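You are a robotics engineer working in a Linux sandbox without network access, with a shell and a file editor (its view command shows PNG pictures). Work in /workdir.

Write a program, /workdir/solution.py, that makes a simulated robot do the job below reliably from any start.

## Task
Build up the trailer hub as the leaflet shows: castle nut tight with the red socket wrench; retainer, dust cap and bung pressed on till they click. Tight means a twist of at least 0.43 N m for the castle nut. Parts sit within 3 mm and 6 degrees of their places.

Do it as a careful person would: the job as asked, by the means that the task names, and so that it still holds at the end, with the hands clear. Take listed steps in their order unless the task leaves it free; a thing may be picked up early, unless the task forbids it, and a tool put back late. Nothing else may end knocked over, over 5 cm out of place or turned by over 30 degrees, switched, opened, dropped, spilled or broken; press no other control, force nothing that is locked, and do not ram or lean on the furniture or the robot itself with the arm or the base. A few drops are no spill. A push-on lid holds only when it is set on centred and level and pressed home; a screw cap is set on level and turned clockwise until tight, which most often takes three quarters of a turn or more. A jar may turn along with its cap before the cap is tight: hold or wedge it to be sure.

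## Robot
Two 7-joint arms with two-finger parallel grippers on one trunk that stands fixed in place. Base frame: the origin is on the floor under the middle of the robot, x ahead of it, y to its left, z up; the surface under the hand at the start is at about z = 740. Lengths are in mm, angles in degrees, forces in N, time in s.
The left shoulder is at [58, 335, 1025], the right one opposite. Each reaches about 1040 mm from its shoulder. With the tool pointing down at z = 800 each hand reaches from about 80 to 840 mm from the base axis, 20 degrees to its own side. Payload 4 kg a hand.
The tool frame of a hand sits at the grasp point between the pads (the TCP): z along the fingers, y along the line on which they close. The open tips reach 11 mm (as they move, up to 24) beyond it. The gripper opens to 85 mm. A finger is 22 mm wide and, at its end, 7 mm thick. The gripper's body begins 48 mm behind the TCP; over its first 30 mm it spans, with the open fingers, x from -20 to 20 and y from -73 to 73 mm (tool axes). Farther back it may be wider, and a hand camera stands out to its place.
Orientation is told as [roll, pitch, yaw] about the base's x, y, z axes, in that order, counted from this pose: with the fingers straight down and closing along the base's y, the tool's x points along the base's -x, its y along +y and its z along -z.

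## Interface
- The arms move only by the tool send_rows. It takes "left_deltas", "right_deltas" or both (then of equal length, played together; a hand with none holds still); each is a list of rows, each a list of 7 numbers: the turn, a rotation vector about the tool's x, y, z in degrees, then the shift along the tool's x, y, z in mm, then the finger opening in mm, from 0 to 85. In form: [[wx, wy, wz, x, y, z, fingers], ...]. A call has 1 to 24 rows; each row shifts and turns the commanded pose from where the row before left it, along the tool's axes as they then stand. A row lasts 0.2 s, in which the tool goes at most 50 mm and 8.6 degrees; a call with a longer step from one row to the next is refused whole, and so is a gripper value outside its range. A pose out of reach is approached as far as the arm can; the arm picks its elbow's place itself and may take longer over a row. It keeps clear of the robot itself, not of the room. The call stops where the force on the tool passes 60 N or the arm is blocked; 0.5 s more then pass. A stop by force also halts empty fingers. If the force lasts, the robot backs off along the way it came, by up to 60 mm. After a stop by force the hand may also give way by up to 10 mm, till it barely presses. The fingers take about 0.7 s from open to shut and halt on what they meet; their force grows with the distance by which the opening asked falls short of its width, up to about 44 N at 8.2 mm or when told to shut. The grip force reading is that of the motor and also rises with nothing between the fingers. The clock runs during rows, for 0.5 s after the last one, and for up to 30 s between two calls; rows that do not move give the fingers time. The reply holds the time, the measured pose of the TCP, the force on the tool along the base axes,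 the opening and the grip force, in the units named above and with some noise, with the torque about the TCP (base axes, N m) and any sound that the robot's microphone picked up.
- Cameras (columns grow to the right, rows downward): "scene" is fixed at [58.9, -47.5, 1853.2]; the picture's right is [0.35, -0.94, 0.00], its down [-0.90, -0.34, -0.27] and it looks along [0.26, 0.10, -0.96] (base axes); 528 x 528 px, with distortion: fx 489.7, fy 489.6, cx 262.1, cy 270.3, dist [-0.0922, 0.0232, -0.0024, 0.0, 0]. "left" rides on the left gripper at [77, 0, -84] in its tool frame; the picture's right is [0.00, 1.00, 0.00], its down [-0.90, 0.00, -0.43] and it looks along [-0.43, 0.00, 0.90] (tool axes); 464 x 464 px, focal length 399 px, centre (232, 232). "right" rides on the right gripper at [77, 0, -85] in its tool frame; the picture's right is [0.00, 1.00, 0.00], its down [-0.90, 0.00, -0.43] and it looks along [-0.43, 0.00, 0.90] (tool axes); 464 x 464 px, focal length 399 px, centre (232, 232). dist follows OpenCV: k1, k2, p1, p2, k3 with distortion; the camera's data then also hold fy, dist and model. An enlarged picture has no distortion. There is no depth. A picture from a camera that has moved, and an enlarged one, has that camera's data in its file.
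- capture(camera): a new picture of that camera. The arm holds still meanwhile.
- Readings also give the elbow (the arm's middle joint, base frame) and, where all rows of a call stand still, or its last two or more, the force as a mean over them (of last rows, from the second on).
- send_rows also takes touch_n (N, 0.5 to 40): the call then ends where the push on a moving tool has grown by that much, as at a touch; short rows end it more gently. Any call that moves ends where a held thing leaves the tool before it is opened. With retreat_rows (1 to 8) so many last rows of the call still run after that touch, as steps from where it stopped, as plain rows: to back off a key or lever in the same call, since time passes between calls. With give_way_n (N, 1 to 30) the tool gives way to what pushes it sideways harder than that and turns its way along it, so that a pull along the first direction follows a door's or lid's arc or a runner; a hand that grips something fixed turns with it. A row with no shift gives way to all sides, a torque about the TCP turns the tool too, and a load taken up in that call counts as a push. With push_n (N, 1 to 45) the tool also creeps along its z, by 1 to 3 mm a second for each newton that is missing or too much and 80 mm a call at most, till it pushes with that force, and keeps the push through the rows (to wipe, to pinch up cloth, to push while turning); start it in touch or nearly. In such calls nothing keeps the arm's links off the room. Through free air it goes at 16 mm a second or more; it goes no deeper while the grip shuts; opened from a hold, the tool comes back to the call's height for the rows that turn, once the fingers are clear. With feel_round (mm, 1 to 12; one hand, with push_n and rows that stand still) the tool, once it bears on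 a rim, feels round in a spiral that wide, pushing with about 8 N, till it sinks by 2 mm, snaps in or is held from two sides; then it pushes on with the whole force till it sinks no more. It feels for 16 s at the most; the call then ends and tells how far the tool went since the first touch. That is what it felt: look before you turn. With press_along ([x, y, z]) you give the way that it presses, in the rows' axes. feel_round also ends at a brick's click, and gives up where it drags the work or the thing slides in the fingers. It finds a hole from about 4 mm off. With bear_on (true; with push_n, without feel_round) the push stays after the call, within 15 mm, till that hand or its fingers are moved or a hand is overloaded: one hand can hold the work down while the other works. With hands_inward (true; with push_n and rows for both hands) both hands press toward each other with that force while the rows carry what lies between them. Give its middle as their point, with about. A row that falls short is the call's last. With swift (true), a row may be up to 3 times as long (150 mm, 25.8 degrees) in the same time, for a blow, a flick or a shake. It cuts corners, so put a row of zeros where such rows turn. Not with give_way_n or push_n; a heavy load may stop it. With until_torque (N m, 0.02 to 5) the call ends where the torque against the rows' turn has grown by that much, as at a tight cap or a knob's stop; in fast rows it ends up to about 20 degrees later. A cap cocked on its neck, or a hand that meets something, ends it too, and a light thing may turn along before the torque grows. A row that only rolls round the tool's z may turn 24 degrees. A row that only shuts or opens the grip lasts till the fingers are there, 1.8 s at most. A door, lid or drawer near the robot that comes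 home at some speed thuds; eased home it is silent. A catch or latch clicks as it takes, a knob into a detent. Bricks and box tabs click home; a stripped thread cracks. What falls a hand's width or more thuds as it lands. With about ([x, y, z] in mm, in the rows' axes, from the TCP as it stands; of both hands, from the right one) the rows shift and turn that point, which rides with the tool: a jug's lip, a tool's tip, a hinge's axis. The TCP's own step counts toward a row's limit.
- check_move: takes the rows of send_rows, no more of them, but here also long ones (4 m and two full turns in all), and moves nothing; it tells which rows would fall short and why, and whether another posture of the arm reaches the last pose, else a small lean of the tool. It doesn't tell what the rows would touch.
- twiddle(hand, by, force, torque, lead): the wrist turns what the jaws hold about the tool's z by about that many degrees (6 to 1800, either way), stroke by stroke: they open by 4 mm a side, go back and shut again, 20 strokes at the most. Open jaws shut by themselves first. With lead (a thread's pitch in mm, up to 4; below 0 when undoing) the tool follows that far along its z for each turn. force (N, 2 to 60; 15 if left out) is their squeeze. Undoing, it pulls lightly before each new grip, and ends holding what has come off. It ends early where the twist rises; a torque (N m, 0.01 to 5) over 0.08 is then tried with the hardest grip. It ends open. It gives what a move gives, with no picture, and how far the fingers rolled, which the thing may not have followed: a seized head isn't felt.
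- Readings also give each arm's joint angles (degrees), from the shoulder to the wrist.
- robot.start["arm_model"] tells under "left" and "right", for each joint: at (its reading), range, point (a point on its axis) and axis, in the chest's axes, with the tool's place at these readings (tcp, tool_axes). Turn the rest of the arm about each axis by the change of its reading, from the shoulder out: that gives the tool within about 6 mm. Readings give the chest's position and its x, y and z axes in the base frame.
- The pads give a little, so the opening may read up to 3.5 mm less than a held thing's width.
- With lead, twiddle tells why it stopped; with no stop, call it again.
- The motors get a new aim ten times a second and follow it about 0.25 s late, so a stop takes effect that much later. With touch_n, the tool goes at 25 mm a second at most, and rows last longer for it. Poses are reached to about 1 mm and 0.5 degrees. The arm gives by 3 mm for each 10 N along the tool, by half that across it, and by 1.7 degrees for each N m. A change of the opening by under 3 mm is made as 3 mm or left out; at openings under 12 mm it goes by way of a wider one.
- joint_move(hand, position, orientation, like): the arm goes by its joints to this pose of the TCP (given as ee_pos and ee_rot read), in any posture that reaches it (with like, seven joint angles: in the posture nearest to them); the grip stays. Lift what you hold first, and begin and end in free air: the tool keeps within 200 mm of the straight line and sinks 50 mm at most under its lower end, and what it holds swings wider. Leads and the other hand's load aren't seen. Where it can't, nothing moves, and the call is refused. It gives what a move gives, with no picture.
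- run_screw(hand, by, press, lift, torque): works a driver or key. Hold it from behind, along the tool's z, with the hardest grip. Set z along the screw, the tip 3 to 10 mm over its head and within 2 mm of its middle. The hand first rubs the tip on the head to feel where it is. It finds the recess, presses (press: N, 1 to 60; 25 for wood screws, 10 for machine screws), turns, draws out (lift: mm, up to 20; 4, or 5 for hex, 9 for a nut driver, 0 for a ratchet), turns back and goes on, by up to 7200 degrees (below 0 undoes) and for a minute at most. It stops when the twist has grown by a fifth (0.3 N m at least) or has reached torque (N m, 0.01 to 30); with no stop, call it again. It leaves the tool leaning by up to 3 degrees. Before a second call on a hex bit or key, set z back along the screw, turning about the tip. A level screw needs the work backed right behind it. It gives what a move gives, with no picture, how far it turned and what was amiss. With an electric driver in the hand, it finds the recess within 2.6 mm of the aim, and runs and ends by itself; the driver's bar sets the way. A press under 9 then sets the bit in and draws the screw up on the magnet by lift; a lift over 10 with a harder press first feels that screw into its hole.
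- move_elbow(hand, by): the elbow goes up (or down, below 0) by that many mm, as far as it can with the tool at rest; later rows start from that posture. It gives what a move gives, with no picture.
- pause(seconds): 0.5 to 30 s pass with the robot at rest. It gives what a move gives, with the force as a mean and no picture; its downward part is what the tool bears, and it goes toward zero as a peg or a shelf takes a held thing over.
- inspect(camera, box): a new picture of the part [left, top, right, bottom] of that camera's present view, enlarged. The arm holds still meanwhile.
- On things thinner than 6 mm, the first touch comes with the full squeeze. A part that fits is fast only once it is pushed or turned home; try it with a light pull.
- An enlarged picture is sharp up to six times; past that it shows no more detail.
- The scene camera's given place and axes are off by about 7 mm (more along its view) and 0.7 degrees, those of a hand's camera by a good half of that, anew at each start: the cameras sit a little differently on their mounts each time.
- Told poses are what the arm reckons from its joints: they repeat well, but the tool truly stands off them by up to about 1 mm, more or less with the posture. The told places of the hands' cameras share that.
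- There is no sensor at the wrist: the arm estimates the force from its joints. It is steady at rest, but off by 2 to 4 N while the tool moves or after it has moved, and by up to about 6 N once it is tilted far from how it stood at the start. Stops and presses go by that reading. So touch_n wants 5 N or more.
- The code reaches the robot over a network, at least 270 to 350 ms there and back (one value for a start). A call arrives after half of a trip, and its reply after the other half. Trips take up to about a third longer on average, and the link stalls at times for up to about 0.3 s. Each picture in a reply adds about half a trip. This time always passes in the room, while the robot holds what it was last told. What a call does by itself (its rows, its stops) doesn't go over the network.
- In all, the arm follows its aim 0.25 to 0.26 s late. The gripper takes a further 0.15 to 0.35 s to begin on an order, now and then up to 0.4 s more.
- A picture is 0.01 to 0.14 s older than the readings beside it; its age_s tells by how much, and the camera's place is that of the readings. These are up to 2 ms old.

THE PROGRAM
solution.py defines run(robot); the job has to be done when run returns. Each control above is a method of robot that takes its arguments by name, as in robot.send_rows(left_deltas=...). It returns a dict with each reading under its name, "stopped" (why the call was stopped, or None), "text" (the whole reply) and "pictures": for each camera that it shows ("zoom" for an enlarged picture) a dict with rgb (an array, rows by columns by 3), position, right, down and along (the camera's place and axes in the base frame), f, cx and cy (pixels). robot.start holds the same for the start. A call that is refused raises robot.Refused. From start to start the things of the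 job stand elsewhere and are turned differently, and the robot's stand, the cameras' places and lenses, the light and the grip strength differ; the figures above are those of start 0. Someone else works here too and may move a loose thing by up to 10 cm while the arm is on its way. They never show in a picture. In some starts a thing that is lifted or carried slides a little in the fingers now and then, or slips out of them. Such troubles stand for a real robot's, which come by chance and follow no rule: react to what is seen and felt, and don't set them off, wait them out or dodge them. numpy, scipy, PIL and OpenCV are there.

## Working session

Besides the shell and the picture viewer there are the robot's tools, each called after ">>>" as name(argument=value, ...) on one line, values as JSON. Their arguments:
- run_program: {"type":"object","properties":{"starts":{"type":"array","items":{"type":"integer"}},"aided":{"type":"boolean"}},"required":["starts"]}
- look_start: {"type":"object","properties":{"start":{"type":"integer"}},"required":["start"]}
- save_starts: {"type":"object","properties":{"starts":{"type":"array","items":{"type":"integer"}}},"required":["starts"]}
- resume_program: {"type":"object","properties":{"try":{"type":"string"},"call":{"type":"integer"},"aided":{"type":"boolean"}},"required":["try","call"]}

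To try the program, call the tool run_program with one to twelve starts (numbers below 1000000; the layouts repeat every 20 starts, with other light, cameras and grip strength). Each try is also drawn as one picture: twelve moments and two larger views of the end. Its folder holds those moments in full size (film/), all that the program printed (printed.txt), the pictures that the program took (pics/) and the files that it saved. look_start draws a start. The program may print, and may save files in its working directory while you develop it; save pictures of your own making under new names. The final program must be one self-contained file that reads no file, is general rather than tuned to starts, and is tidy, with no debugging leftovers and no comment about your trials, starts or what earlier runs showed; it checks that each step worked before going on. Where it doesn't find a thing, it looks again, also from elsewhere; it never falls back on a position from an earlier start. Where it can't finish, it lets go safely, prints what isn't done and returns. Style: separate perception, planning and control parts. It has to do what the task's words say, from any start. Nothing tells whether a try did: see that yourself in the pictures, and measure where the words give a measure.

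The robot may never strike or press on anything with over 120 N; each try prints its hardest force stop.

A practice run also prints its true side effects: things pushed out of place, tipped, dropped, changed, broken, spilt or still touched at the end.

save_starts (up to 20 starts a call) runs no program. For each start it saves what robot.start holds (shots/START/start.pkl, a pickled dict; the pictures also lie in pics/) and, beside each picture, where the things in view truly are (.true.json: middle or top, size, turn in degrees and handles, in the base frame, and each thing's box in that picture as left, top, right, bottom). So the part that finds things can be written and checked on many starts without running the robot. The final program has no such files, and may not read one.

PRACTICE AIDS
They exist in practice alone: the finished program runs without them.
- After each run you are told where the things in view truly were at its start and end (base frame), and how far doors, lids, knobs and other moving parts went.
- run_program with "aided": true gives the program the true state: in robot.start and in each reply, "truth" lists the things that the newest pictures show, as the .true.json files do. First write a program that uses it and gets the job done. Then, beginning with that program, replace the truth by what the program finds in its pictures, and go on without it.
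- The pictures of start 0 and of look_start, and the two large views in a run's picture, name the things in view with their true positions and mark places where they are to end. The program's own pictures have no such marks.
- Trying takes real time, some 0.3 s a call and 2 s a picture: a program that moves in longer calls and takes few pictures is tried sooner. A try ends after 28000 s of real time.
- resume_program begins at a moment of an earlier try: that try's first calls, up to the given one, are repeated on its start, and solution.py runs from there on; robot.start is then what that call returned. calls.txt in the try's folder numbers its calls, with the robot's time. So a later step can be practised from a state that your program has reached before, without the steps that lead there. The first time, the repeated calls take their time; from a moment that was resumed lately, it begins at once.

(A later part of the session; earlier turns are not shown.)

```bash
cd /workdir; cat src/a_head.py src/b_things.py
```

```text
"""Build up a trailer hub on its spindle with a two-armed robot.

The file has five parts: the things of the job, perception, planning, control, and the job itself.
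Lengths are in mm, angles in degrees, forces in N and twists in N m. Places are in the base frame.
"""
from contextlib import suppress
from copy import copy
from dataclasses import dataclass, field, replace
from functools import cached_property, partial

import cv2
import numpy as np
from scipy import ndimage
from scipy.optimize import least_squares
from scipy.spatial.transform import Rotation

TABLE_Z = 740.0
UP = np.array([0.0, 0.0, 1.0])


def vec(*values):
    return np.array(values, float)


def turn(rotation_vector):
    return Rotation.from_rotvec(rotation_vector, degrees=True).as_matrix()


def turn_of(matrix):
    return Rotation.from_matrix(matrix).as_rotvec(degrees=True)


def heading(angle):
    """The level unit vector that points at this angle from the x axis."""
    return vec(np.cos(np.radians(angle)), np.sin(np.radians(angle)), 0)


def bearing_of(vector):
    return float(np.degrees(np.arctan2(vector[1], vector[0])))


def wrap(angle, period=360.0):
    return (angle + period / 2) % period - period / 2


def apart(a, b):
    """The distance of two places, seen from above."""
    return float(np.hypot(a[0] - b[0], a[1] - b[1]))


def at_height(place, z):
    return vec(place[0], place[1], z)


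def unit(vectors):
    return vectors / (np.linalg.norm(vectors, axis=-1, keepdims=True) + 1e-12)


def angle_between(a, b):
    return float(np.degrees(np.arccos(np.clip(a @ b, -1, 1))))


def grid(*axes):
    """Every combination of the values along the given axes, one to a row."""
    return np.stack(np.meshgrid(*axes, indexing="ij"), -1).reshape(-1, len(axes)).astype(float)


def span(half, step):
    count = int(round(half / step))
    return np.arange(-count, count + 1) * step


# ======================================================================================
# The things of the job
# ======================================================================================
# An outline lists points on a thing's edges, from the middle of its foot. A row holds the point,
# the edge's direction there and, where the edge is the side of a round rod, the rod's signed radius.

def ring(radius, z, centre=(0, 0), count=48, start=0.0, end=360.0):
    angles = np.radians(start + (end - start) * (np.arange(count) + 0.5) / count)
    cos, sin, zero = np.cos(angles), np.sin(angles), np.zeros(count)
    return np.stack([centre[0] + radius * cos, centre[1] + radius * sin, zero + z,
                     -sin, cos, zero, zero], 1)


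def line(start, end, count, radius=0.0):
    points = np.linspace(start, end, count)
    along = np.tile(unit(points[-1] - points[0]), (count, 1))
    return np.column_stack([points, along, np.full(count, radius)])


def rod(start, end, count, radius):
    return np.vstack([line(start, end, count, radius), line(start, end, count, -radius)])


def around(outline, times):
    """The outline, repeated evenly about the upright axis."""
    turns = [turn(UP * 360 * i / times) for i in range(times)]
    return np.vstack([np.column_stack([outline[:, :3] @ t.T, outline[:, 3:6] @ t.T, outline[:, 6]])
                      for t in turns])


def annulus(inner, outer, z):
    return np.vstack([ring(outer, z), ring(inner, z)])


@dataclass(frozen=True, eq=False)
class Kind:
    """What one thing looks like, and how it is held and fitted. Heights count from its foot."""
    name: str
    profile: tuple                # (radius, height) of the corners of its body, from the foot up
    outline: np.ndarray           # the edges that show from above when it stands upright
    zones: tuple                  # (inner radius, outer radius, materials, share) as seen from above
    bulk: tuple = ()              # (x, y, radius, height) of upright cylinders round what stands out
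    period: float = 0.0           # the turn after which it looks the same; 0 for a round thing
    stand: float = 0.0            # how far over the table it is laid out

    width: float = 0.0            # between the pads
    squeeze: float = 0.0          # the opening to ask for, to hold it
    gives: float = 2.0            # how much narrower the grip may read
    tips: float = 0.0             # how low the finger tips are sent; for a low rim, they brush the table
    skew: float = 0.0             # its yaw less the hand's, when held
    foot: np.ndarray = None       # its lower edge
    held_outline: np.ndarray = None

    seat: float = 0.0             # the height of its place on the spindle, over the table
    entry: float = 0.0            # it is well onto the spindle once it is this low
    press_opening: float = 19.0   # the opening at which the finger tips bear on its top
    press_lean: float = 0.0       # the lean at which the palm passes the spindle's tip meanwhile
    press_force: float = 46.0
    clicks: bool = False

    materials: str = "steel"      # the colours by which it is spotted after a fall
    colour_share: float = 0.5     # how far up its height the middle of these colours lies
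    details: np.ndarray = None    # its edges besides those of the profile
    lying: tuple = ((90, 0),)     # the ways it rests on its side, as its tilt and its turn about its own axis
    waist: float = 0.0            # where the pads take it when it isn't upright
    upset: float = 90.0           # how far it is tipped at one go when it is upside down
    faceted: bool = False
    reversible: bool = False

    @property
    def height(self):
        return self.profile[-1][1]

    @property
    def radius(self):
        return max(radius for radius, _ in self.profile)

    @property
    def extent(self):
        """How far it reaches from its axis."""
        return float(max(np.hypot(*self.outline[:, :2].T).max(), self.radius))

    @property
    def rests(self):
        """All the ways it rests on a level surface."""
        return ((0, 0), *(() if self.reversible else ((180, 0),)), *self.lying)

    @cached_property
    def cylinders(self):
        """Upright cylinders that enclose it, as rows of x, y, radius and height."""
        steps = [(0, 0, radius, z) for i, (radius, z) in enumerate(self.profile)
                 if all(radius > higher for higher, _ in self.profile[i + 1:])]
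        return np.array([*steps, *self.bulk], float)

    @cached_property
    def edges(self):
        """Its edges on all sides, hidden or not."""
        if self.faceted:
            return self.details
        rings = [ring(radius, z, count=int(2 * radius)) for radius, z in self.profile]
        sides = []
        for (lower, low), (upper, high) in zip(self.profile, self.profile[1:]):
            count = max(2, int((high - low) / 2))
            if high - low > 3.5:
                sides.append(rod((0, 0, low), (0, 0, high), count, np.linspace(lower, upper, count)))
        return np.vstack(rings + sides + [self.details])


def bores(*openings):
    return np.vstack([ring(radius, z, count=int(2 * radius) + 6) for radius, z in openings])


STUD_TOPS = around(ring(4.9, 60.3, (50.85, 0), 16), 4)

SEAL = Kind(
    "grease seal", ((24.7, 0), (24.7, 8)), annulus(17.06, 24.54, 8),
    ((0, 14, "table", 0.7), (18, 23.5, "brown", 0.8), (28, 33, "table", 0.6)),
    width=49, squeeze=38, gives=14, tips=1.5, foot=ring(24.5, 0),
    seat=50.5, entry=85, press_opening=36, press_lean=35,
    materials="brown", details=bores((17, 0), (17, 8)), waist=4, reversible=True)
LARGE_BEARING = Kind(
    "large bearing", ((20.8, 0), (21.3, 3.9), (18.1, 14.2), (17.1, 15)), annulus(13.32, 17.1, 15),
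    ((0, 11.5, "table dark", 0.8), (14, 16.5, "steel wood", 0.8), (18, 21.5, "wood gold", 0.35),
     (27, 32, "table", 0.6)),
    width=42.8, tips=-1.3, foot=ring(22, 2),
    seat=58.5, entry=85, press_opening=28,
    materials="steel wood gold", details=bores((13.7, 0), (13.3, 15)), lying=((107.5, 0),), waist=3, upset=72.5)
HUB = Kind(
    "hub casting", ((29.8, 0), (29.8, 24), (64.1, 24.1), (64.1, 34), (29.5, 34.1), (27.9, 70)),
    np.vstack([annulus(23.44, 27.9, 70), STUD_TOPS]),
    ((22, 42, "blue", 0.7), (90, 100, "table", 0.4)),
    bulk=tuple((*(51 * heading(angle))[:2], 6, 61) for angle in range(0, 360, 90)), period=90,
    width=56.4, tips=45, skew=45, foot=np.zeros((0, 7)),
    seat=50, entry=60, press_opening=44, press_force=15,
    materials="blue", details=np.vstack([bores((25.5, 0), (23.4, 70)), STUD_TOPS]), lying=((143, 45), (90, 0)),
    waist=11, upset=104)
SMALL_BEARING = Kind(
    "small bearing", ((15.2, 0), (19.6, 11.2), (18.8, 15)), annulus(11.24, 18.63, 15),
    ((0, 9, "table", 0.8), (12, 14, "steel", 0.8), (14, 17.5, "steel", 0.9), (22, 26, "table", 0.75)),
    width=38.8, tips=8, foot=ring(20, 11),
    seat=101, entry=120,
    materials="steel wood gold", details=bores((10.8, 0), (11.4, 15)), lying=((72, 0),), waist=12)
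WASHER = Kind(
    "spindle washer", ((16.4, 0), (16.4, 4)), annulus(9.16, 16.27, 4),
    ((10, 15.5, "steel", 0.8), (19, 26, "wood", 0.8)), stand=18,
    width=31.9, tips=-1.5, foot=ring(17, 0.7),
    seat=116, entry=128, press_force=15,
    details=bores((9.2, 0), (9.2, 4)), waist=2, reversible=True)
NUT = Kind(
    "castle nut", ((12, 0), (12, 14)),
    around(np.vstack([line((12.0, -4.5, 14), (12.0, 4.5, 14), 9), ring(8.15, 14, (0, 0), 5, -12, 12)]), 6),
    ((8.5, 12, "gold", 0.7), (17, 22, "table", 0.75)), period=60,
    width=24, tips=6, skew=30, foot=around(line((12, -6, 0), (12, 6, 0), 12), 6),
    seat=119.5, entry=132.5,
    materials="gold", faceted=True, waist=6.5,
    details=around(np.vstack([
        line((12, -6, 0), (12, 6, 0), 8), line((12, 6.9, 1), (12, 6.9, 10), 6),
        line((12, -3.8, 14), (12, 3.8, 14), 6), line((12, -4.5, 11.5), (12, -4.5, 13.3), 2),
        line((12, 4.5, 11.5), (12, 4.5, 13.3), 2), ring(8.15, 0, (0, 0), 6, -30, 30),
        ring(8.15, 14, (0, 0), 3, -12, 12)]), 6))
WRENCH = Kind(
    "red socket wrench", ((17.5, 0), (17.5, 33.8), (11, 40.5), (11, 78)),
    np.vstack([ring(11.12, 78), around(rod((16, 0, 68), (56, 0, 68), 14, 6.92), 2)]),
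    ((0, 9, "steel wood dark table", 0.8), (14, 28, "red", 0.16), (40, 56, "red", 0.07)),
    bulk=tuple((x, 0, 9, 76) for x in (-52, -38, -24, 24, 38, 52)), period=180,
    width=35.5, tips=18, skew=206,
    held_outline=np.vstack([rod((18, 0, 68.7), (52, 0, 68.7), 20, 6.95), line((0, 0, 42), (0, 0, 60), 8, 11),
                            ring(17.7, 35.4, (0, 0), 20, -80, 10), ring(17.7, 2.8, (0, 0), 20, -80, 20)]),
    seat=120, entry=126,
    materials="red", colour_share=0.88, lying=((54.7, 0), (98.4, 85), (98.4, 95)), waist=20, upset=82,
    details=around(np.vstack([rod((13, 0, 68.1), (57, 0, 68.1), 20, 6.9),
                              ring(5, 60, (68.1, 0), 16)[:, [2, 1, 0, 5, 4, 3, 6]]]), 2))
RETAINER = Kind(
    "nut retainer", ((16.7, 0), (16.9, 12)), annulus(5.32, 16.88, 12),
    ((6.5, 16, "dark", 0.85), (20, 25, "table", 0.75)),
    width=33.3, tips=2, foot=ring(16.9, 0),
    seat=125, entry=134, press_opening=14, clicks=True,
    materials="dark black", details=bores((15.2, 0), (5.3, 12)), waist=6)
CAP = Kind(
    "dust cap", ((22.1, 0), (22.1, 4.4), (24.3, 4.5), (24.3, 6.1), (22, 6.2), (22, 34.9), (19.4, 38)),
    np.vstack([ring(19.63, 38), ring(8.89, 37)]),
    ((0, 6.5, "table dark black blue", 0.8), (9.5, 12, "steel", 0.85), (12, 18.5, "steel", 0.9),
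     (21, 25, "steel dark", 0.2), (32, 38, "table", 0.5)),
    width=43.7, tips=14, foot=ring(24.5, 4),
    seat=116, entry=122, clicks=True,
    details=bores((20, 0), (8.9, 38)), lying=((95, 0),), waist=21, upset=85)
BUNG = Kind(
    "rubber bung", ((7.5, 0), (8.7, 5), (13, 5.1), (13, 12.8), (11.8, 14)), ring(12.97, 13.5, count=72),
    ((0, 11.5, "red", 0.95), (17, 22, "table", 0.85)),
    width=25.5, squeeze=21.5, tips=7.5,
    held_outline=np.vstack([around(ring(11.92, 14, (0, 0), 24, -65, 65), 2), ring(13, 4.9, (0, 0), 24, 130, 230)]),
    seat=149, entry=157, press_opening=0, clicks=True,
    materials="red", details=np.zeros((0, 7)), lying=((44, 0), (90, 0)), waist=9)
SPINDLE = Kind(
    "spindle", ((23, 0), (23, 58), (13, 58.1), (13, 116), (8, 133), (5, 143)),
    around(np.vstack([ring(9.4, 11.2, (54, 54), 24), line((70, -62, 10), (70, 62, 10), 12)]), 4),
    ((28, 62, "dark black", 0.8), (102, 112, "table", 0.75)),
    bulk=((0, 0, 70, 10), *((x, y, 10, 18) for x, y in grid((-54, 54), (-54, 54))),
          *((x, y, 16, 10) for x, y in grid(span(55, 55 / 3), span(55, 55 / 3)) if max(abs(x), abs(y)) > 50)),
    period=90, materials="dark black")
SPINDLE_TIP = ring(3.5, SPINDLE.height, count=24)
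FLANGE_UNDERSIDE = TABLE_Z + HUB.seat + 24
# The hub as level discs (x, y, height, radius), which leave the room under its flange free.
HUB_DISCS = np.array([*((0, 0, z, 30) for z in range(0, 71, 14)),
                      *((*(58 * heading(angle))[:2], z, 6) for angle, z in grid(range(0, 360, 8), (24, 34))),
                      *((*(51 * heading(angle))[:2], z, 6) for angle, z in grid(range(0, 360, 90), (43, 52, 61)))])
WASHER_STAND = ((43, 8), (12, 18), (7, 21))
THREAD_PITCH = 2.0

PARTS = (SEAL, LARGE_BEARING, HUB, SMALL_BEARING, WASHER, NUT, RETAINER, CAP, BUNG)
LOOSE = PARTS + (WRENCH,)


@dataclass(frozen=True)
class Thing:
    """A thing as it was seen: the middle of its foot, its axes, and how well it matched the picture."""
    kind: Kind
    pos: np.ndarray
    rot: np.ndarray = field(default_factory=lambda: np.eye(3))
    match: float = 0.0

    @property
    def yaw(self):
        return bearing_of(self.rot[:, 0])

    @property
    def axis(self):
        return self.rot[:, 2]

    @property
    def tilt(self):
        return angle_between(self.axis, UP)

    @property
    def upright(self):
        """Whether it stands well enough to be taken as it was laid out."""
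        return self.tilt < (25 if self.kind.height > 50 else 15)

    @property
    def on_its_side(self):
        return not self.upright and self.tilt <= 165

    @property
    def top(self):
        return self.pos + self.axis * self.kind.height

    @property
    def middle(self):
        return (self.pos + self.top) / 2

    @property
    def waist(self):
        return self.pos + self.axis * self.kind.waist

    @property
    def lowest(self):
        """The height of its lowest point."""
        sine = np.hypot(*self.axis[:2])
        body = [z * self.axis[2] - radius * sine for radius, z in self.kind.profile]
        prongs = [self.rot[2] @ (x, y, z - radius) - 0.8 * radius for x, y, radius, z in self.kind.bulk]
        return self.pos[2] + min(body + prongs if self.on_its_side else body)

    def breadth(self, direction):
        """How wide its body is along a direction."""
        cosine = self.axis @ direction
        radii, heights = np.array(self.kind.profile).T
        return float(np.ptp(heights * cosine + np.outer((-1, 1), radii) * np.sqrt(max(1 - cosine ** 2, 0))))

    def moved(self, shift=(0, 0, 0), rotation=(0, 0, 0), about=None):
        """Turned about a point (its top, if none is given) and shifted, along the frame's axes."""
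        about, rot = self.top if about is None else about, turn(rotation)
        return replace(self, pos=about + rot @ (self.pos - about) + shift, rot=rot @ self.rot)

    def laid_on(self, place):
        """Shifted to rest on a level surface, with its middle over the given point of it."""
        return self.moved(place - at_height(self.middle, self.lowest))

    def seen_from(self, pose):
        return replace(self, pos=(self.pos - pose.pos) @ pose.rot, rot=pose.rot.T @ self.rot)

    def carried_by(self, pose):
        return replace(self, pos=pose.pos + pose.rot @ self.pos, rot=pose.rot @ self.rot)
```

```bash
cd /workdir; cat src/f_job.py
```

```text
# ======================================================================================
# The job
# ======================================================================================

TIGHT_TWIST = 0.9
SEAT_SLACK = 2.0
NEAR_SPINDLE = 40.0
SCANT_GAP = 4.0


class Scene:
    """What is known about the table."""

    def __init__(self):
        self.top = None
        self.spindle = None
        self.leaflet = np.zeros((0, 4))
        self.stand = np.zeros((0, 4))
        self.loose = {}         # by kind, the things as they were last seen standing
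        self.fallen = {}        # by kind, where a thing that fell is to be looked for
        self.fitted = []
        self.misses = []        # the sightings at which a grasp has failed

    def wanted(self):
        """The kinds that should be standing about."""
        return [kind for kind in LOOSE
                if kind not in self.fallen and all(part.kind is not kind for part in self.fitted)]

    def unseen(self):
        """The kinds that should be standing about, but whose places aren't known."""
        return [kind for kind in self.wanted() if kind not in self.loose]

    def misses_at(self, thing):
        return sum(miss.kind is thing.kind and apart(miss.middle, thing.middle) < 12 for miss in self.misses)

    def doubts(self, thing):
        """Whether a sighting lies where grasps have failed before, more often than its match makes up for."""
        return self.misses_at(thing) >= (6 if thing.match > SURE_MATCH else 2)

    def in_core(self, place):
        """Whether a place is so near the spindle that only a thing threaded onto it can be there."""
        return apart(place, self.spindle.pos) < 32

    def note(self, sightings):
        """Take the best sighting of each kind; one place holds one thing only. Gives the kinds taken."""
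        accepted = []
        for thing in sorted(sightings, key=lambda sighting: -sighting.match):
            taken = any(other.kind is thing.kind or self.covers(other, thing.pos) for other in accepted)
            on_spindle = self.spindle is not None and apart(thing.pos, self.spindle.pos) < 70
            known = self.loose.get(thing.kind)
            least = 0.5 if known and apart(known.pos, thing.pos) > 15 else 0.3
            if thing.match >= least and not (taken or on_spindle or self.doubts(thing)):
                accepted.append(thing)
                self.loose[thing.kind] = thing
        if WASHER in self.loose:
            self.stand = np.array([(*self.loose[WASHER].pos[:2], TABLE_Z + z, radius) for radius, z in WASHER_STAND])
        return [thing.kind for thing in accepted]

    @staticmethod
    def covers(thing, place):
        return any(apart(cylinder, place) < cylinder[3] + 5 for cylinder in cylinders_of(thing))

    def others(self, kind):
        return [self.spindle, *self.fitted, *(thing for thing in self.loose.values() if thing.kind is not kind)]

    def obstacles(self, kind, but=None):
        """Cylinders round everything but the thing of this kind, and the one named."""
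        things = [thing for thing in self.others(kind) if thing is not but]
        return np.vstack([*map(cylinders_of, things), self.stand, self.leaflet])

    def lookalikes(self, kind):
        """Cylinders round everything else, each with the height of its foot and whether it has the kind's colours."""
        def shares(materials):
            return not set(materials.split()).isdisjoint(kind.materials.split())

        def marked(cylinders, materials, foot=TABLE_Z):
            pins = (cylinders[:, 3] < 25) & (cylinders[:, 2] > TABLE_Z + 11)
            alike = shares(materials) | (pins & shares("steel dark"))
            return np.column_stack([cylinders, np.full(len(cylinders), foot), alike])

        return np.vstack([*(marked(cylinders_of(thing), thing.kind.materials, thing.pos[2])
                            for thing in self.others(kind)),
                          marked(self.stand[:0] if kind is WASHER else self.stand, "wood gold"),
                          marked(self.leaflet, kind.materials)])

    def hiding_places(self, view, kind):
        """Places on the spindle's plate that a slantwise view shows, for a thing that has the plate's colours."""
        offset = view.pos - self.spindle.pos
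        if kind.materials != SPINDLE.materials or angle_between(unit(offset), UP) < 35:
            return []
        places = (self.spindle.pos + 52 * heading(bearing_of(offset) + angle) + 16 * UP for angle in (0, -40, 40))
        return [place for place in places if view.shows(view.project(place), margin=30)]

    def floors(self, view, place, kind):
        """The levels on which a thing may lie that a view shows at a place."""
        levels = [TABLE_Z]
        cylinders = np.vstack([*map(cylinders_of, self.others(kind)), self.stand])
        for *middle, z, radius in sorted(cylinders, key=lambda cylinder: cylinder[2]):
            beneath = apart(view.level_with(place, z + kind.height / 2), middle) < radius + 5
            if beneath and z > levels[-1] + 4 and (radius > 32 or not self.in_core(middle)):
                levels.append(z)
        return levels

    @property
    def hub(self):
        """The hub, once it is on the spindle."""
        return next((part for part in self.fitted if part.kind is HUB), None)

    @property
    def stack_top(self):
        return max(thing.top[2] for thing in (self.spindle, *self.fitted))


class Job:
    def __init__(self, robot):
        self.arms = [Arm(robot, "left"), Arm(robot, "right")]
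        self.scene = Scene()
        self.axes = {}
        self.homes = {}
        self.hold = None
        self.surveys = 0
        self.nut_yaw = None
        self.nut_is_tight = False

    def use(self, arm):
        """One arm works at a time; the other waits at its side."""
        for other in self.arms:
            if other is not arm:
                other.park()
        self.arm = arm

    @property
    def axis(self):
        """The spindle's axis, as the working arm measures it."""
        return self.axes[self.arm.side]

    # ---- getting to know the table

    def lookouts(self):
        """Poses, each with its arm, from which the hands' cameras cover the whole table."""
        self.surveys += 1
        return [(arm, pose) for arm in sorted(self.arms, key=lambda arm: arm is not self.arm)
                for pose in arm.reach.lookouts(self.surveys - 1)]

    def look_from(self, arm, pose):
        self.use(arm)
        arm.asked_opening = 85.0
        arm.travel(pose)
        return arm.look()

    def survey(self):
        """Look over the whole table, and note what stands on it."""
        scene = self.scene
        views = [self.look_from(arm, pose) for arm, pose in self.lookouts()]
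        if scene.spindle is None:
            plates = [thing for view in views for thing in spot(view, [SPINDLE]) if thing.match > GOOD_MATCH]
            scene.spindle = max(plates, key=lambda thing: thing.match, default=None)
            scene.top = table_top(views)
        if scene.spindle is not None and not len(scene.leaflet):
            foot = leaflet_foot(views, scene.spindle.pos[0])
            if foot is not None:
                scene.leaflet = leaflet_cylinders(foot)
        scene.note([thing for view in views for thing in spot(view, scene.wanted())])
        dbg('survey', [(k.name[:6], round(t.match, 2)) for k, t in scene.loose.items()])

    def measure_spindle(self, arm):
        """Calibrate an arm's camera on the spindle, and measure the spindle's axis with it."""
        self.use(arm)
        spindle = self.scene.spindle
        for rolls in ((60, 300, 180), (90, 270, 170)):
            plates, tips = [], []
            for roll in rolls:
                pose = arm.reach.pose(at_height(spindle.pos, TRAVEL_Z), roll)
                arm.travel(pose.shifted(15 * pose.rot[:, 0]))
                plates.append(arm.look())
                tips.append(arm.look_at(spindle.top, 16))
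            correction, found = calibrate(plates, tips, spindle)
            tip = locate_tip(tips[-1], found, 1.8)
            if found.match > GOOD_MATCH:
                arm.correction, self.scene.spindle = correction, found
                self.axes[arm.side] = (found.pos + tip.pos) / 2 if tip.match > GOOD_MATCH else found.pos
                dbg('axis', arm.side, self.axes[arm.side], found.yaw)
                return
        raise Trouble("the spindle can't be measured")

    def prepare(self):
        for arm in self.arms:
            arm.park()
        while self.surveys < 3 and (self.scene.spindle is None or self.scene.unseen()):
            self.survey()
        if self.scene.spindle is None:
            raise Trouble("the spindle isn't to be seen")
        for arm in self.arms[::-1]:
            self.measure_spindle(arm)

    # ---- finding a thing

    def preference(self, arm, pose):
        """Merit for keeping to the working arm, less a toll for each like grasp that has failed."""
        merit = 3.0 * (arm is self.arm)
        for other in self.arms:
            for failed in other.failures:
                if apart(pose.pos, failed.pos) < 30:
                    merit -= 15 * (abs(wrap(pose.yaw - failed.yaw, 180)) < 25)
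                    merit -= 25 * (other is arm and abs(pose.yaw - failed.yaw) < 45
                                   and abs(pose.lean[1] - failed.lean[1]) < 10)
        return merit

    def best_grasp(self, thing):
        """The grasp that suits a thing best, as (gap, arm, pose). It leans far only for room."""
        obstacles = in_the_way(thing, self.scene.obstacles(thing.kind))
        choices = []
        for leans in (sorted(span(EASY_LEAN, 1.0), key=abs), [-15.0], [15.0], [-25.0], [25.0], [-35.0], [35.0]):
            choices += [(merit + self.preference(arm, pose), gap, arm, pose) for arm in self.arms
                        for gap, merit, pose in grasp_choices(arm.reach, thing, obstacles, leans)]
            choices.sort(key=lambda choice: -choice[0])
            if choices and choices[0][1] > SCANT_GAP:
                break
        if not choices:
            raise Trouble(f"the {thing.kind.name} is out of reach")
        return choices[0][1:]

    def choose_grasp(self, thing):
        """Give the work to the arm that suits a thing best. Gives its grasp."""
        gap, arm, pose = self.best_grasp(thing)
        dbg('  grasp', arm.side, thing.pos, 'roll', round(arm.reach.roll(pose)), 'lean', pose.lean[1], 'aside', round(apart(pose.pos, grasp_pose(thing, pose.yaw, pose.lean[1]).pos)), 'gap', round(gap))
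        self.use(arm)
        return pose

    def choose_tipping(self, thing):
        """Give the work to an arm that can tip a fallen thing where it lies. Gives its grasp and angle, or None."""
        if thing.tilt < 30 or thing.lowest > TABLE_Z + 4:
            return None
        obstacles = self.scene.obstacles(thing.kind)
        choices = [(merit + 12 * (arm is self.arm) + self.preference(arm, grasp), arm, grasp, angle)
                   for arm in self.arms for gap, merit, grasp, angle in tipping_choices(arm.reach, thing, obstacles)
                   if gap > TIPPING_GAP and self.preference(arm, grasp) > -50]
        if not choices:
            return None
        _, arm, grasp, angle = max(choices, key=lambda choice: choice[0])
        dbg('  tip', arm.side, round(thing.tilt), 'roll', round(arm.reach.roll(grasp)), grasp.lean[1], angle)
        self.use(arm)
        return grasp, angle

    def choose_fetching(self, thing):
        """Give the work to an arm that can get a thing out of a tight spot. Gives its opening and way, or None.

        Unless the hub covers the thing, this takes turns with the usual grasp.
        """
        scene, hub = self.scene, self.scene.hub
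        if hub is not None and under_flange(thing, hub):
            ways = partial(fetching_choices, thing=thing, hub=hub, cylinders=scene.obstacles(thing.kind, but=hub))
        elif scene.misses_at(thing) % 2 and self.best_grasp(thing)[0] <= SCANT_GAP:
            ways = partial(pinching_choices, thing=thing, cylinders=scene.obstacles(thing.kind))
        else:
            return None
        choices = [(merit + self.preference(arm, way[-1]), arm, opening, way)
                   for arm in self.arms for merit, opening, way in ways(arm.reach)]
        if not choices:
            return None
        _, arm, opening, way = max(choices, key=lambda choice: choice[0])
        dbg('  fetch', arm.side, 'r', round(apart(thing.middle, self.axis)), 'az', round(bearing_of(thing.middle - self.axis)), 'from', round(bearing_of(-way[-1].rot[:, 2])), 'roll', round(arm.reach.roll(way[-1])), 'lean', way[-1].lean[1], 'merit', round(_), 'open', round(opening), 'at', way[-1].pos - thing.middle)
        self.use(arm)
        return opening, way

    def find_standing(self, kind):
        """Find a thing that stands as it was laid out, and end with a hand over it. Gives it, or None."""
        scene, last_survey = self.scene, self.surveys + 2
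        for _ in range(8):
            while kind not in scene.loose and self.surveys < last_survey:
                self.survey()
            if kind not in scene.loose:
                break
            thing = scene.loose[kind]
            pose = self.choose_grasp(thing).at(TRAVEL_Z)
            view = self.look_from(self.arm, self.arm.reach.watching(pose))
            if kind not in scene.note(spot(view, scene.wanted())):
                dbg('  not there', kind.name)
                del scene.loose[kind]
            elif apart(scene.loose[kind].pos, thing.pos) < 20:
                return scene.loose[kind]
        return None

    def poses_round(self, place):
        """Poses, each with its arm, from which a hand's camera sees a place from three sides."""
        arm = min(self.arms, key=lambda arm: abs(apart(place, arm.reach.shoulder) - 480) - 150 * (arm is self.arm))
        poses = (arm.reach.watching(arm.reach.pose(at_height(place, SEARCH_Z), roll)) for roll in (180, 70, 290))
        return [(arm, pose) for pose in poses if pose is not None]

    def peeks(self):
        """Poses, each with its arm, from which a hand's camera sees under the flange of the fitted hub."""
        stations = [(arm, arm.reach.peeking(self.axis, arm.reach.sign * side))
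                    for arm in sorted(self.arms, key=lambda arm: arm is not self.arm) for side in (110, 55, 180)]
        return [(arm, pose) for arm, pose in stations if pose is not None and self.scene.hub is not None]

    def hunt(self, kind, stations):
        """Look for a fallen thing from one station after the other. Gives its best sighting, or None."""
        scene, sightings = self.scene, []
        for arm, pose in stations:
            wide = self.look_from(arm, pose)
            for place in spot_strays(wide, kind, scene.top, scene.lookalikes(kind)) + scene.hiding_places(wide, kind):
                view = arm.look_at(place, 1.3 * kind.extent + 18)
                thing = locate_fallen(view, kind, place, scene.floors(view, place, kind))
< truncated lines 305-405 >
...ze + thing.breadth(grasp.rot[:, 1]) - kind.width))
        dbg('  pinched', arm.pose.pos - grasp.pos, arm.opening, arm.force)
        hold, held = as_gripped(thing, arm.pose), arm.opening > arm.asked_opening + 1.5
        for pose in (inside, outside):
            held = held and not arm.feel_to(pose, touch=25.0)
            if not held:
                arm.set_fingers(opening)
                arm.move(pose, step=5.0)
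        if held:
            self.homes.setdefault(kind, thing)
            self.hold, arm.carrying = hold, True
        return held

    def take(self, kind):
        """Get a thing into a hand, upright."""
        scene = self.scene
        for _ in range(12):
            thing = self.find(kind)
            fetching = self.choose_fetching(thing)
            if fetching:
                pose, angle, held = fetching[1][-1], None, self.try_fetch(thing, *fetching)
            else:
                pose, angle = self.choose_tipping(thing) or (self.choose_grasp(thing), None)
                held = self.try_grasp(thing, pose)
            if not held:
                dbg('  missed')
                scene.misses.append(thing)
                self.arm.failures.append(pose)
            elif thing.upright and abs(pose.lean[1]) <= EASY_LEAN and not fetching:
                scene.fallen.pop(kind, None)
                return
            elif angle is not None:
                scene.fallen[kind] = self.tip_over(angle)
            else:
                scene.fallen[kind] = self.lay_in_the_clear()
            self.arm.rise(step=15.0)
        raise Trouble(f"the {kind.name} can't be grasped")

    def tip_over(self, angle):
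        """Tip the held, fallen thing on towards upright where it lay. Gives its place."""
        arm = self.arm
        arm.follow(tipping_way(self.hold.carried_by(arm.pose), arm.aim, angle), step=8.0, turn_step=4.0)
        return self.set_down()

    def lay_in_the_clear(self):
        """Lay the held, fallen thing where there is room to tip it. Gives its place."""
        arm, kind = self.arm, self.hold.kind
        failures = [failed.pos for other in self.arms for failed in other.failures]
        places = [place for place in inner_places(self.scene.top) if all(apart(place, at) > 70 for at in failures)]
        pose = tipping_spot(arm.reach, self.hold, arm.pose, self.scene.obstacles(kind), places)
        self.carry_to(pose.shifted(CARRY_GAP * UP))
        return self.set_down()

    def check_hold(self):
        """See how the held thing lies in the fingers now."""
        arm, kind = self.arm, self.hold.kind
        if arm.opening < (kind.squeeze or kind.width) - 6:
            raise Slipped()
        carried = self.hold.carried_by(arm.pose)
        view = arm.look() if kind.height > 50 else arm.look_at(carried.top, kind.width / 2 + 10)
        seen = locate_held(view.seen_from(arm.pose), self.hold, arm.opening)
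        dbg('  hold', round(seen.match, 2), seen.pos - self.hold.pos, err(seen.carried_by(arm.pose)))
        if seen.match > GOOD_MATCH:
            self.hold = seen
        elif kind.squeeze and seen.match < 0.3:
            raise Slipped()

    def carry_to(self, pose):
        arm, scene = self.arm, self.scene
        obstacles = scene.obstacles(self.hold.kind)
        if any(kind is not self.hold.kind for kind in scene.unseen()):
            obstacles = np.vstack([obstacles, (*pose.pos[:2], TABLE_Z + WRENCH.height, 1000)])
        way = carrying_way(arm.reach, self.hold, arm.aim, pose, obstacles)
        dbg('  carry', [round(p.pos[2]) for p in way[::3]])
        steps = np.interp([self.hold.carried_by(pose).lowest - TABLE_Z for pose in way], (25, 70), (15, 35))
        if arm.follow(way, step=steps) or np.linalg.norm(arm.pose.pos - way[-1].pos) > 10:
            dbg('  carry fell short', arm.pose.pos, arm.joints)
            arm.travel(way[-1].at(max(way[-1].pos[2], TRAVEL_Z)))
            arm.move(way[-1], step=15.0)

    def let_go(self):
        """Open the fingers. Gives the place that the thing had in them."""
        arm, thing = self.arm, self.hold.carried_by(self.arm.pose)
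        self.hold, arm.carrying = None, False
        arm.set_fingers(thing.kind.width + 12)
        return thing.middle

    def set_down(self):
        """Lower the held thing till it touches, let it go and draw the hand back. Gives its place."""
        arm = self.arm
        drop = self.hold.carried_by(arm.pose).lowest - TABLE_Z + 8
        arm.feel_to(arm.aim.shifted(-drop * UP), touch=6.0, step=2.0)
        dbg('  set down', round(self.hold.carried_by(arm.pose).lowest - TABLE_Z, 1), arm.force)
        place = self.let_go()
        arm.move(arm.aim.shifted(-40 * arm.aim.rot[:, 2]), step=10.0)
        return place

    def put_back(self):
        """Stand the held thing where it was first taken from, turned as it was."""
        arm, home = self.arm, self.homes[self.hold.kind]
        yaw = arm.reach.nearest_yaw(home.pos, home.yaw - skew_of(self.hold), home.kind.period or 90)
        self.carry_to(carrying_pose(self.hold, home.pos + CARRY_GAP * UP, yaw))
        self.check_hold()
        arm.settle(carrying_pose(self.hold, home.pos + 12 * UP, yaw), within=0.7)
        self.set_down()
        self.scene.loose[home.kind] = home
        arm.rise(step=15.0)

    # ---- fitting things on the spindle

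    @property
    def held_height(self):
        return self.hold.carried_by(self.arm.pose).pos[2] - TABLE_Z

    def lower_onto_spindle(self, yaw=None, roll=180.0):
        """Lower the held thing as far as it goes by itself, turned to `yaw` if that matters."""
        arm, kind = self.arm, self.hold.kind

        def over_spindle(gap):
            hand_yaw = arm.reach.pose(self.axis, roll).yaw
            if yaw is not None:
                period = NUT.period if kind is WRENCH else kind.period
                hand_yaw = arm.reach.nearest_yaw(self.axis, yaw - skew_of(self.hold), period, roll)
            return carrying_pose(self.hold, at_height(self.axis, self.scene.stack_top + gap), hand_yaw)

        self.carry_to(over_spindle(CARRY_GAP))
        for attempt in range(3):
            self.check_hold()
            start = over_spindle(6)
            arm.settle(start)
            lowest = start.pos[2] - (self.held_height - kind.seat) - 4
            end = start.at(max(lowest, self.scene.spindle.top[2] - PALM_DEPTH))
            arm.feel_to(end)
            dbg('  lowered', round(self.held_height, 1), arm.pose.pos - start.pos, arm.force)
            for width in (2.0, 4.0):
                if self.held_height > kind.entry:
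                    arm.feel_for_hole(width)
                    arm.feel_to(arm.aim.at(end.pos[2]))
                    dbg('  felt', round(self.held_height, 1), arm.pose.pos - start.pos, arm.force)
            threaded_on = kind is not WRENCH and self.held_height < SPINDLE.height - 8
            if self.held_height <= kind.entry or (attempt and threaded_on):
                return
            arm.rise(start.pos[2] + 10, step=10.0)
        raise WontFit(f"the {kind.name} doesn't go onto the spindle")

    def see_on_spindle(self, kind):
        """Look at the part that was put on last."""
        arm = self.arm
        top = TABLE_Z + kind.seat + kind.height
        z = max(self.scene.stack_top, top) + 45
        arm.rise(z, step=15.0)
        arm.asked_opening = 85.0
        arm.move(Pose(at_height(self.axis, z), arm.aim.yaw))
        seen = locate_on_spindle(arm.look_at(at_height(self.axis, top + 5), kind.extent + 10), kind, self.axis)
        dbg('  seen', round(seen.match, 2), 'over seat', round(seen.pos[2] - TABLE_Z - kind.seat, 1), 'tilt', round(seen.tilt), err(seen))
        return seen

    def put_on(self, kind):
        """Get a part onto the spindle, also if it falls on the way."""
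        for _ in range(7):
            with suppress(Slipped):
                self.take(kind)
                self.arm.clicked = False
                if kind is NUT:
                    self.lower_onto_spindle(roll=self.arm.reach.wound_up)
                    self.start_nut()
                else:
                    self.lower_onto_spindle(self.scene.spindle.yaw + 45 if kind is HUB else None)
            place = self.let_go()
            if apart(place, self.axis) < NEAR_SPINDLE:
                seen = self.see_on_spindle(kind)
                if seen.match > GOOD_MATCH and seen.pos[2] - TABLE_Z < kind.entry + 2:
                    return
            self.scene.fallen[kind] = place
        raise Trouble(f"the {kind.name} keeps falling")

    def press_home(self, kind, force):
        """Press a part down with the finger tips. Gives how far over its seat it ends."""
        arm = self.arm
        top = at_height(self.axis, TABLE_Z + kind.seat + kind.height)
        home = pressing_pose(arm.reach, kind, top)
        start = home.shifted(UP * (max(self.scene.stack_top - top[2], 0) + 12))
        arm.asked_opening = kind.press_opening
        arm.move(start)
        arm.settle(start)
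        arm.feel_to(home.shifted(-3 * UP), touch=6.0)
        left = arm.press(force, until_click=kind.clicks) - home.pos[2]
        arm.rise(start.pos[2], step=15.0)
        return left

    def seat(self, kind):
        """Press a part home, and see that it sits there."""
        for force in (kind.press_force, 46.0, 53.0, 53.0):
            left = self.press_home(kind, force)
            dbg('  left', round(left, 1))
            if self.arm.clicked if kind.clicks else left < SEAT_SLACK:
                seen = self.see_on_spindle(kind)
                if seen.match > FAIR_MATCH:
                    return seen
        raise Trouble(f"the {kind.name} doesn't go home")

    def start_nut(self):
        """Give the nut its first turn while it is still held level."""
        arm = self.arm
        arm.move(arm.aim.shifted(-0.5 * UP))
        arm.turn_about(self.hold.carried_by(arm.pose).pos, -arm.clockwise_room(), THREAD_PITCH)
        dbg('  started', round(self.held_height, 1), arm.force, arm.twist)

    def run_nut_down(self):
        """Turn the nut down its thread with the fingers, till it is about to meet the washer."""
        arm = self.arm
        for _ in range(6):
            seen = self.see_on_spindle(NUT)
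            gap = seen.pos[2] - TABLE_Z - NUT.seat
            if gap < SEAT_SLACK:
                return seen
            yaw = arm.reach.nearest_yaw(self.axis, seen.yaw - NUT.skew, NUT.period)
            pose = grasp_pose(Thing(NUT, at_height(self.axis, seen.pos[2])), yaw, 0.0)
            arm.asked_opening = NUT.width + 12
            arm.move(pose.shifted(25 * UP))
            arm.settle(pose.shifted(25 * UP))
            arm.feel_to(pose)
            arm.settle(pose)
            arm.twiddle(np.clip(360 * (gap - 1) / THREAD_PITCH, 180, 1080))
        raise Trouble("the castle nut doesn't run down its thread")

    def fit(self, kind):
        self.put_on(kind)
        seen = self.run_nut_down() if kind is NUT else self.seat(kind)
        self.scene.fitted.append(Thing(kind, at_height(self.axis, TABLE_Z + kind.seat), turn(UP * seen.yaw)))

    # ---- the wrench

    def pull_wrench(self):
        """Turn the wrench clockwise as far as the wrist goes, or till the nut is tight. Tells which."""
        arm = self.arm
        socket, idle = self.hold.carried_by(arm.pose).pos, arm.steady_twist()
        twist, nudges = 0.0, 0
        while arm.clockwise_room() > 3 and twist < TIGHT_TWIST:
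            if nudges:
                nudges -= 1
                arm.turn_about(socket, -1.0)
            elif arm.turn_about(socket, -min(arm.clockwise_room(), 19), turn_step=0.8,
                                until_torque=max(TIGHT_TWIST - twist, 0.3)):
                nudges = 4
            twist = arm.steady_twist() - idle
            dbg('  turned', round(arm.pose.yaw, 1), round(twist, 2), nudges)
        arm.turn_about(socket, 1.5 + 2.5 * max(twist, 0))
        dbg('  eased', round(arm.pose.yaw, 1), round(arm.twist - idle, 2), arm.force)
        return twist >= TIGHT_TWIST

    def work_wrench(self):
        """Set the held wrench on the nut and pull, stroke after stroke, till the nut is tight."""
        arm = self.arm
        for _ in range(4):
            if self.nut_is_tight:
                return
            self.lower_onto_spindle(self.nut_yaw, arm.reach.wound_up)
            arm.move(arm.aim.shifted(0.7 * UP))
            self.nut_is_tight = self.pull_wrench()
            self.nut_yaw = self.hold.carried_by(arm.pose).yaw
            arm.rise(arm.pose.pos[2] + 40, step=8.0)
            self.check_hold()

    def wrench_is_home(self):
        home = self.homes[WRENCH]
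        return locate(self.arm.look_at(home.top, WRENCH.extent + 15), home, 12).match > FAIR_MATCH

    def tighten_nut(self):
        """Tighten the nut with the wrench, and stand the wrench where it was."""
        for _ in range(7):
            if WRENCH not in self.scene.fallen and not self.nut_is_tight:
                self.nut_yaw = self.see_on_spindle(NUT).yaw
            try:
                self.take(WRENCH)
                with suppress(WontFit):
                    self.work_wrench()
                self.put_back()
            except Slipped:
                dbg('  SLIPPED', self.arm.pose.pos, self.arm.opening)
                self.scene.fallen[WRENCH] = self.let_go()
                continue
            if not self.wrench_is_home():
                self.scene.fallen[WRENCH] = self.scene.loose.pop(WRENCH).pos
            elif self.nut_is_tight:
                return
        raise Trouble("the wrench can't be put back" if self.nut_is_tight else "the castle nut doesn't get tight")

    # ---- the whole

    def steps(self):
        """The steps of the leaflet, each with its name."""
        steps = [(f"fit the {kind.name}", partial(self.fit, kind)) for kind in PARTS]
        steps.insert(PARTS.index(NUT) + 1, ("tighten the castle nut and put the wrench back", self.tighten_nut))
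        return [("find the spindle", self.prepare), *steps]

    def stand_down(self, refused):
        """Put down whatever is held, and take both hands out of the way."""
        if self.hold is not None:
            for put_down in (self.put_back, self.set_down):
                with suppress(Trouble, refused):
                    put_down()
                    break
        if self.hold is not None:
            self.let_go()
        for arm in sorted(self.arms, key=lambda arm: arm is not self.arm):
            with suppress(Trouble, refused):
                arm.park()


def run(robot):
    job = Job(robot)
    steps = job.steps()
    try:
        while steps:
            dbg('==', steps[0][0])
            steps[0][1]()
            del steps[0]
        print("The hub is built up.")
    except Exception as trouble:
        dbg(traceback.format_exc())
        print(f"Stopped: {trouble}. Not done: {'; '.join(name for name, _ in steps)}.")
    job.stand_down(robot.Refused)
```

```bash
cd /workdir; sed -n 296,412p src/f_job.py
```

```text
    def hunt(self, kind, stations):
        """Look for a fallen thing from one station after the other. Gives its best sighting, or None."""
        scene, sightings = self.scene, []
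        for arm, pose in stations:
            wide = self.look_from(arm, pose)
            for place in spot_strays(wide, kind, scene.top, scene.lookalikes(kind)) + scene.hiding_places(wide, kind):
                view = arm.look_at(place, 1.3 * kind.extent + 18)
                thing = locate_fallen(view, kind, place, scene.floors(view, place, kind))
                dbg('  fallen?', place, round(thing.match, 2), round(thing.tilt), round(thing.lowest), err(thing))
                if thing.match > FAIR_MATCH and not (scene.doubts(thing) or scene.in_core(thing.middle)):
                    if thing.match > SURE_MATCH:
                        return thing
                    sightings.append(thing)
        return max(sightings, key=lambda thing: thing.match, default=None)

    def find_fallen(self, kind):
        """Find a thing that fell, wherever and however it lies. Gives it, or None."""
        scene = self.scene
        if apart(scene.fallen[kind], self.axis) < NEAR_SPINDLE:
            thing = self.see_on_spindle(kind)
            if thing.match > GOOD_MATCH and not scene.doubts(thing):
                return thing
        for least in (GOOD_MATCH, FAIR_MATCH, FAIR_MATCH, FAIR_MATCH):
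            near = self.hunt(kind, self.poses_round(scene.fallen[kind]) + self.peeks())
            if near is not None and near.match > least:
                scene.fallen[kind] = near.middle
                return near
            sightings = [thing for thing in (near, self.hunt(kind, self.lookouts())) if thing is not None]
            if sightings:
                scene.fallen[kind] = max(sightings, key=lambda thing: thing.match).middle
            else:
                scene.misses.clear()
        return None

    def find(self, kind):
        scene = self.scene
        if kind not in scene.fallen:
            last_seen = scene.loose.get(kind)
            thing = self.find_standing(kind)
            if thing is not None:
                return thing
            if last_seen is not None:
                self.homes.setdefault(kind, last_seen)
            scene.misses.clear()
            scene.loose.pop(kind, None)
            scene.fallen[kind] = (last_seen or scene.spindle).pos
        thing = self.find_fallen(kind)
        if thing is None:
            raise Trouble(f"the {kind.name} isn't to be seen")
        return thing

    # ---- taking things and putting them down

    def try_grasp(self, thing, pose):
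        """Close the fingers on a thing, from about this pose. Tells whether it is held."""
        arm, kind = self.arm, thing.kind
        aside = pose.pos - grasp_pose(thing, pose.yaw, pose.lean[1]).pos
        depth = kind.height - kind.tips + 12 if thing.upright else kind.radius + 20
        approach = depth * (-pose.rot[:, 2] if abs(pose.lean[1]) > 20 else UP)
        gap = clearance(pose, kind.width, discs_of(in_the_way(thing, self.scene.obstacles(kind))))
        arm.asked_opening = opening = grasp_opening(kind.width, gap)
        ready = pose.shifted(approach)
        above = ready.at(max(TRAVEL_Z, ready.pos[2]))
        if not arm.travel(arm.reach.eased(above) or above) or arm.feel_to(ready, touch=10.0, step=20.0):
            return False
        seen = locate(arm.look_at(thing.top if thing.upright else thing.middle, kind.extent + 8), thing, 8)
        dbg('  close', round(seen.match, 2), err(seen), 'moved', seen.pos - thing.pos)
        if seen.match < (FAIR_MATCH if thing.upright else 0.15):
            return False
        seen, yaw = squared_up(arm.reach, seen, pose.yaw)
        pose = grasp_pose(seen, yaw, pose.lean[1]).shifted(aside)
        arm.settle(pose.shifted(approach), within=0.5)
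        if arm.feel_to(pose) and arm.pose.pos[2] > pose.pos[2] + 2 - min(kind.tips, 0):
            return False
        arm.settle(pose, within=0.5)
        arm.set_fingers(kind.squeeze)
        dbg('  gripped', arm.pose.pos - pose.pos, arm.opening, arm.force)
        slack = 0 if seen.upright else 0.2 * kind.width
        if -kind.gives - slack < arm.opening - kind.width < 2.5 + slack and self.lift(seen):
            return True
        arm.set_fingers(opening)
        return False

    def lift(self, thing):
        """Raise the thing on which the fingers have closed a little. Tells whether it came along."""
        arm = self.arm
        start = arm.aim
        self.homes.setdefault(thing.kind, thing)
        self.scene.loose.pop(thing.kind, None)
        self.hold, arm.carrying = as_gripped(thing, arm.pose), True
        if arm.feel_to(start.shifted(CARRY_GAP * UP), touch=35.0):
            self.hold, arm.carrying = None, False
            arm.feel_to(start)
        return arm.carrying

    def try_fetch(self, thing, opening, way):
        """Reach into a tight spot, and draw a thing out the same way. Tells whether it is held."""
        arm, kind = self.arm, thing.kind
        outside, inside, grasp = way
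        arm.asked_opening = opening
        if not arm.travel(arm.reach.eased(outside.at(TRAVEL_Z))) or arm.feel_to(outside, touch=10.0, step=10.0):
            return False
        if arm.feel_to(inside):
            arm.move(outside, step=5.0)
            return False
        arm.settle(inside, within=0.5)
        arm.feel_to(grasp)
        arm.settle(grasp, within=0.5)
        arm.set_fingers(max(0.0, kind.squeeze + thing.breadth(grasp.rot[:, 1]) - kind.width))
        dbg('  pinched', arm.pose.pos - grasp.pos, arm.opening, arm.force)
        hold, held = as_gripped(thing, arm.pose), arm.opening > arm.asked_opening + 1.5
        for pose in (inside, outside):
            held = held and not arm.feel_to(pose, touch=25.0)
            if not held:
                arm.set_fingers(opening)
                arm.move(pose, step=5.0)
```

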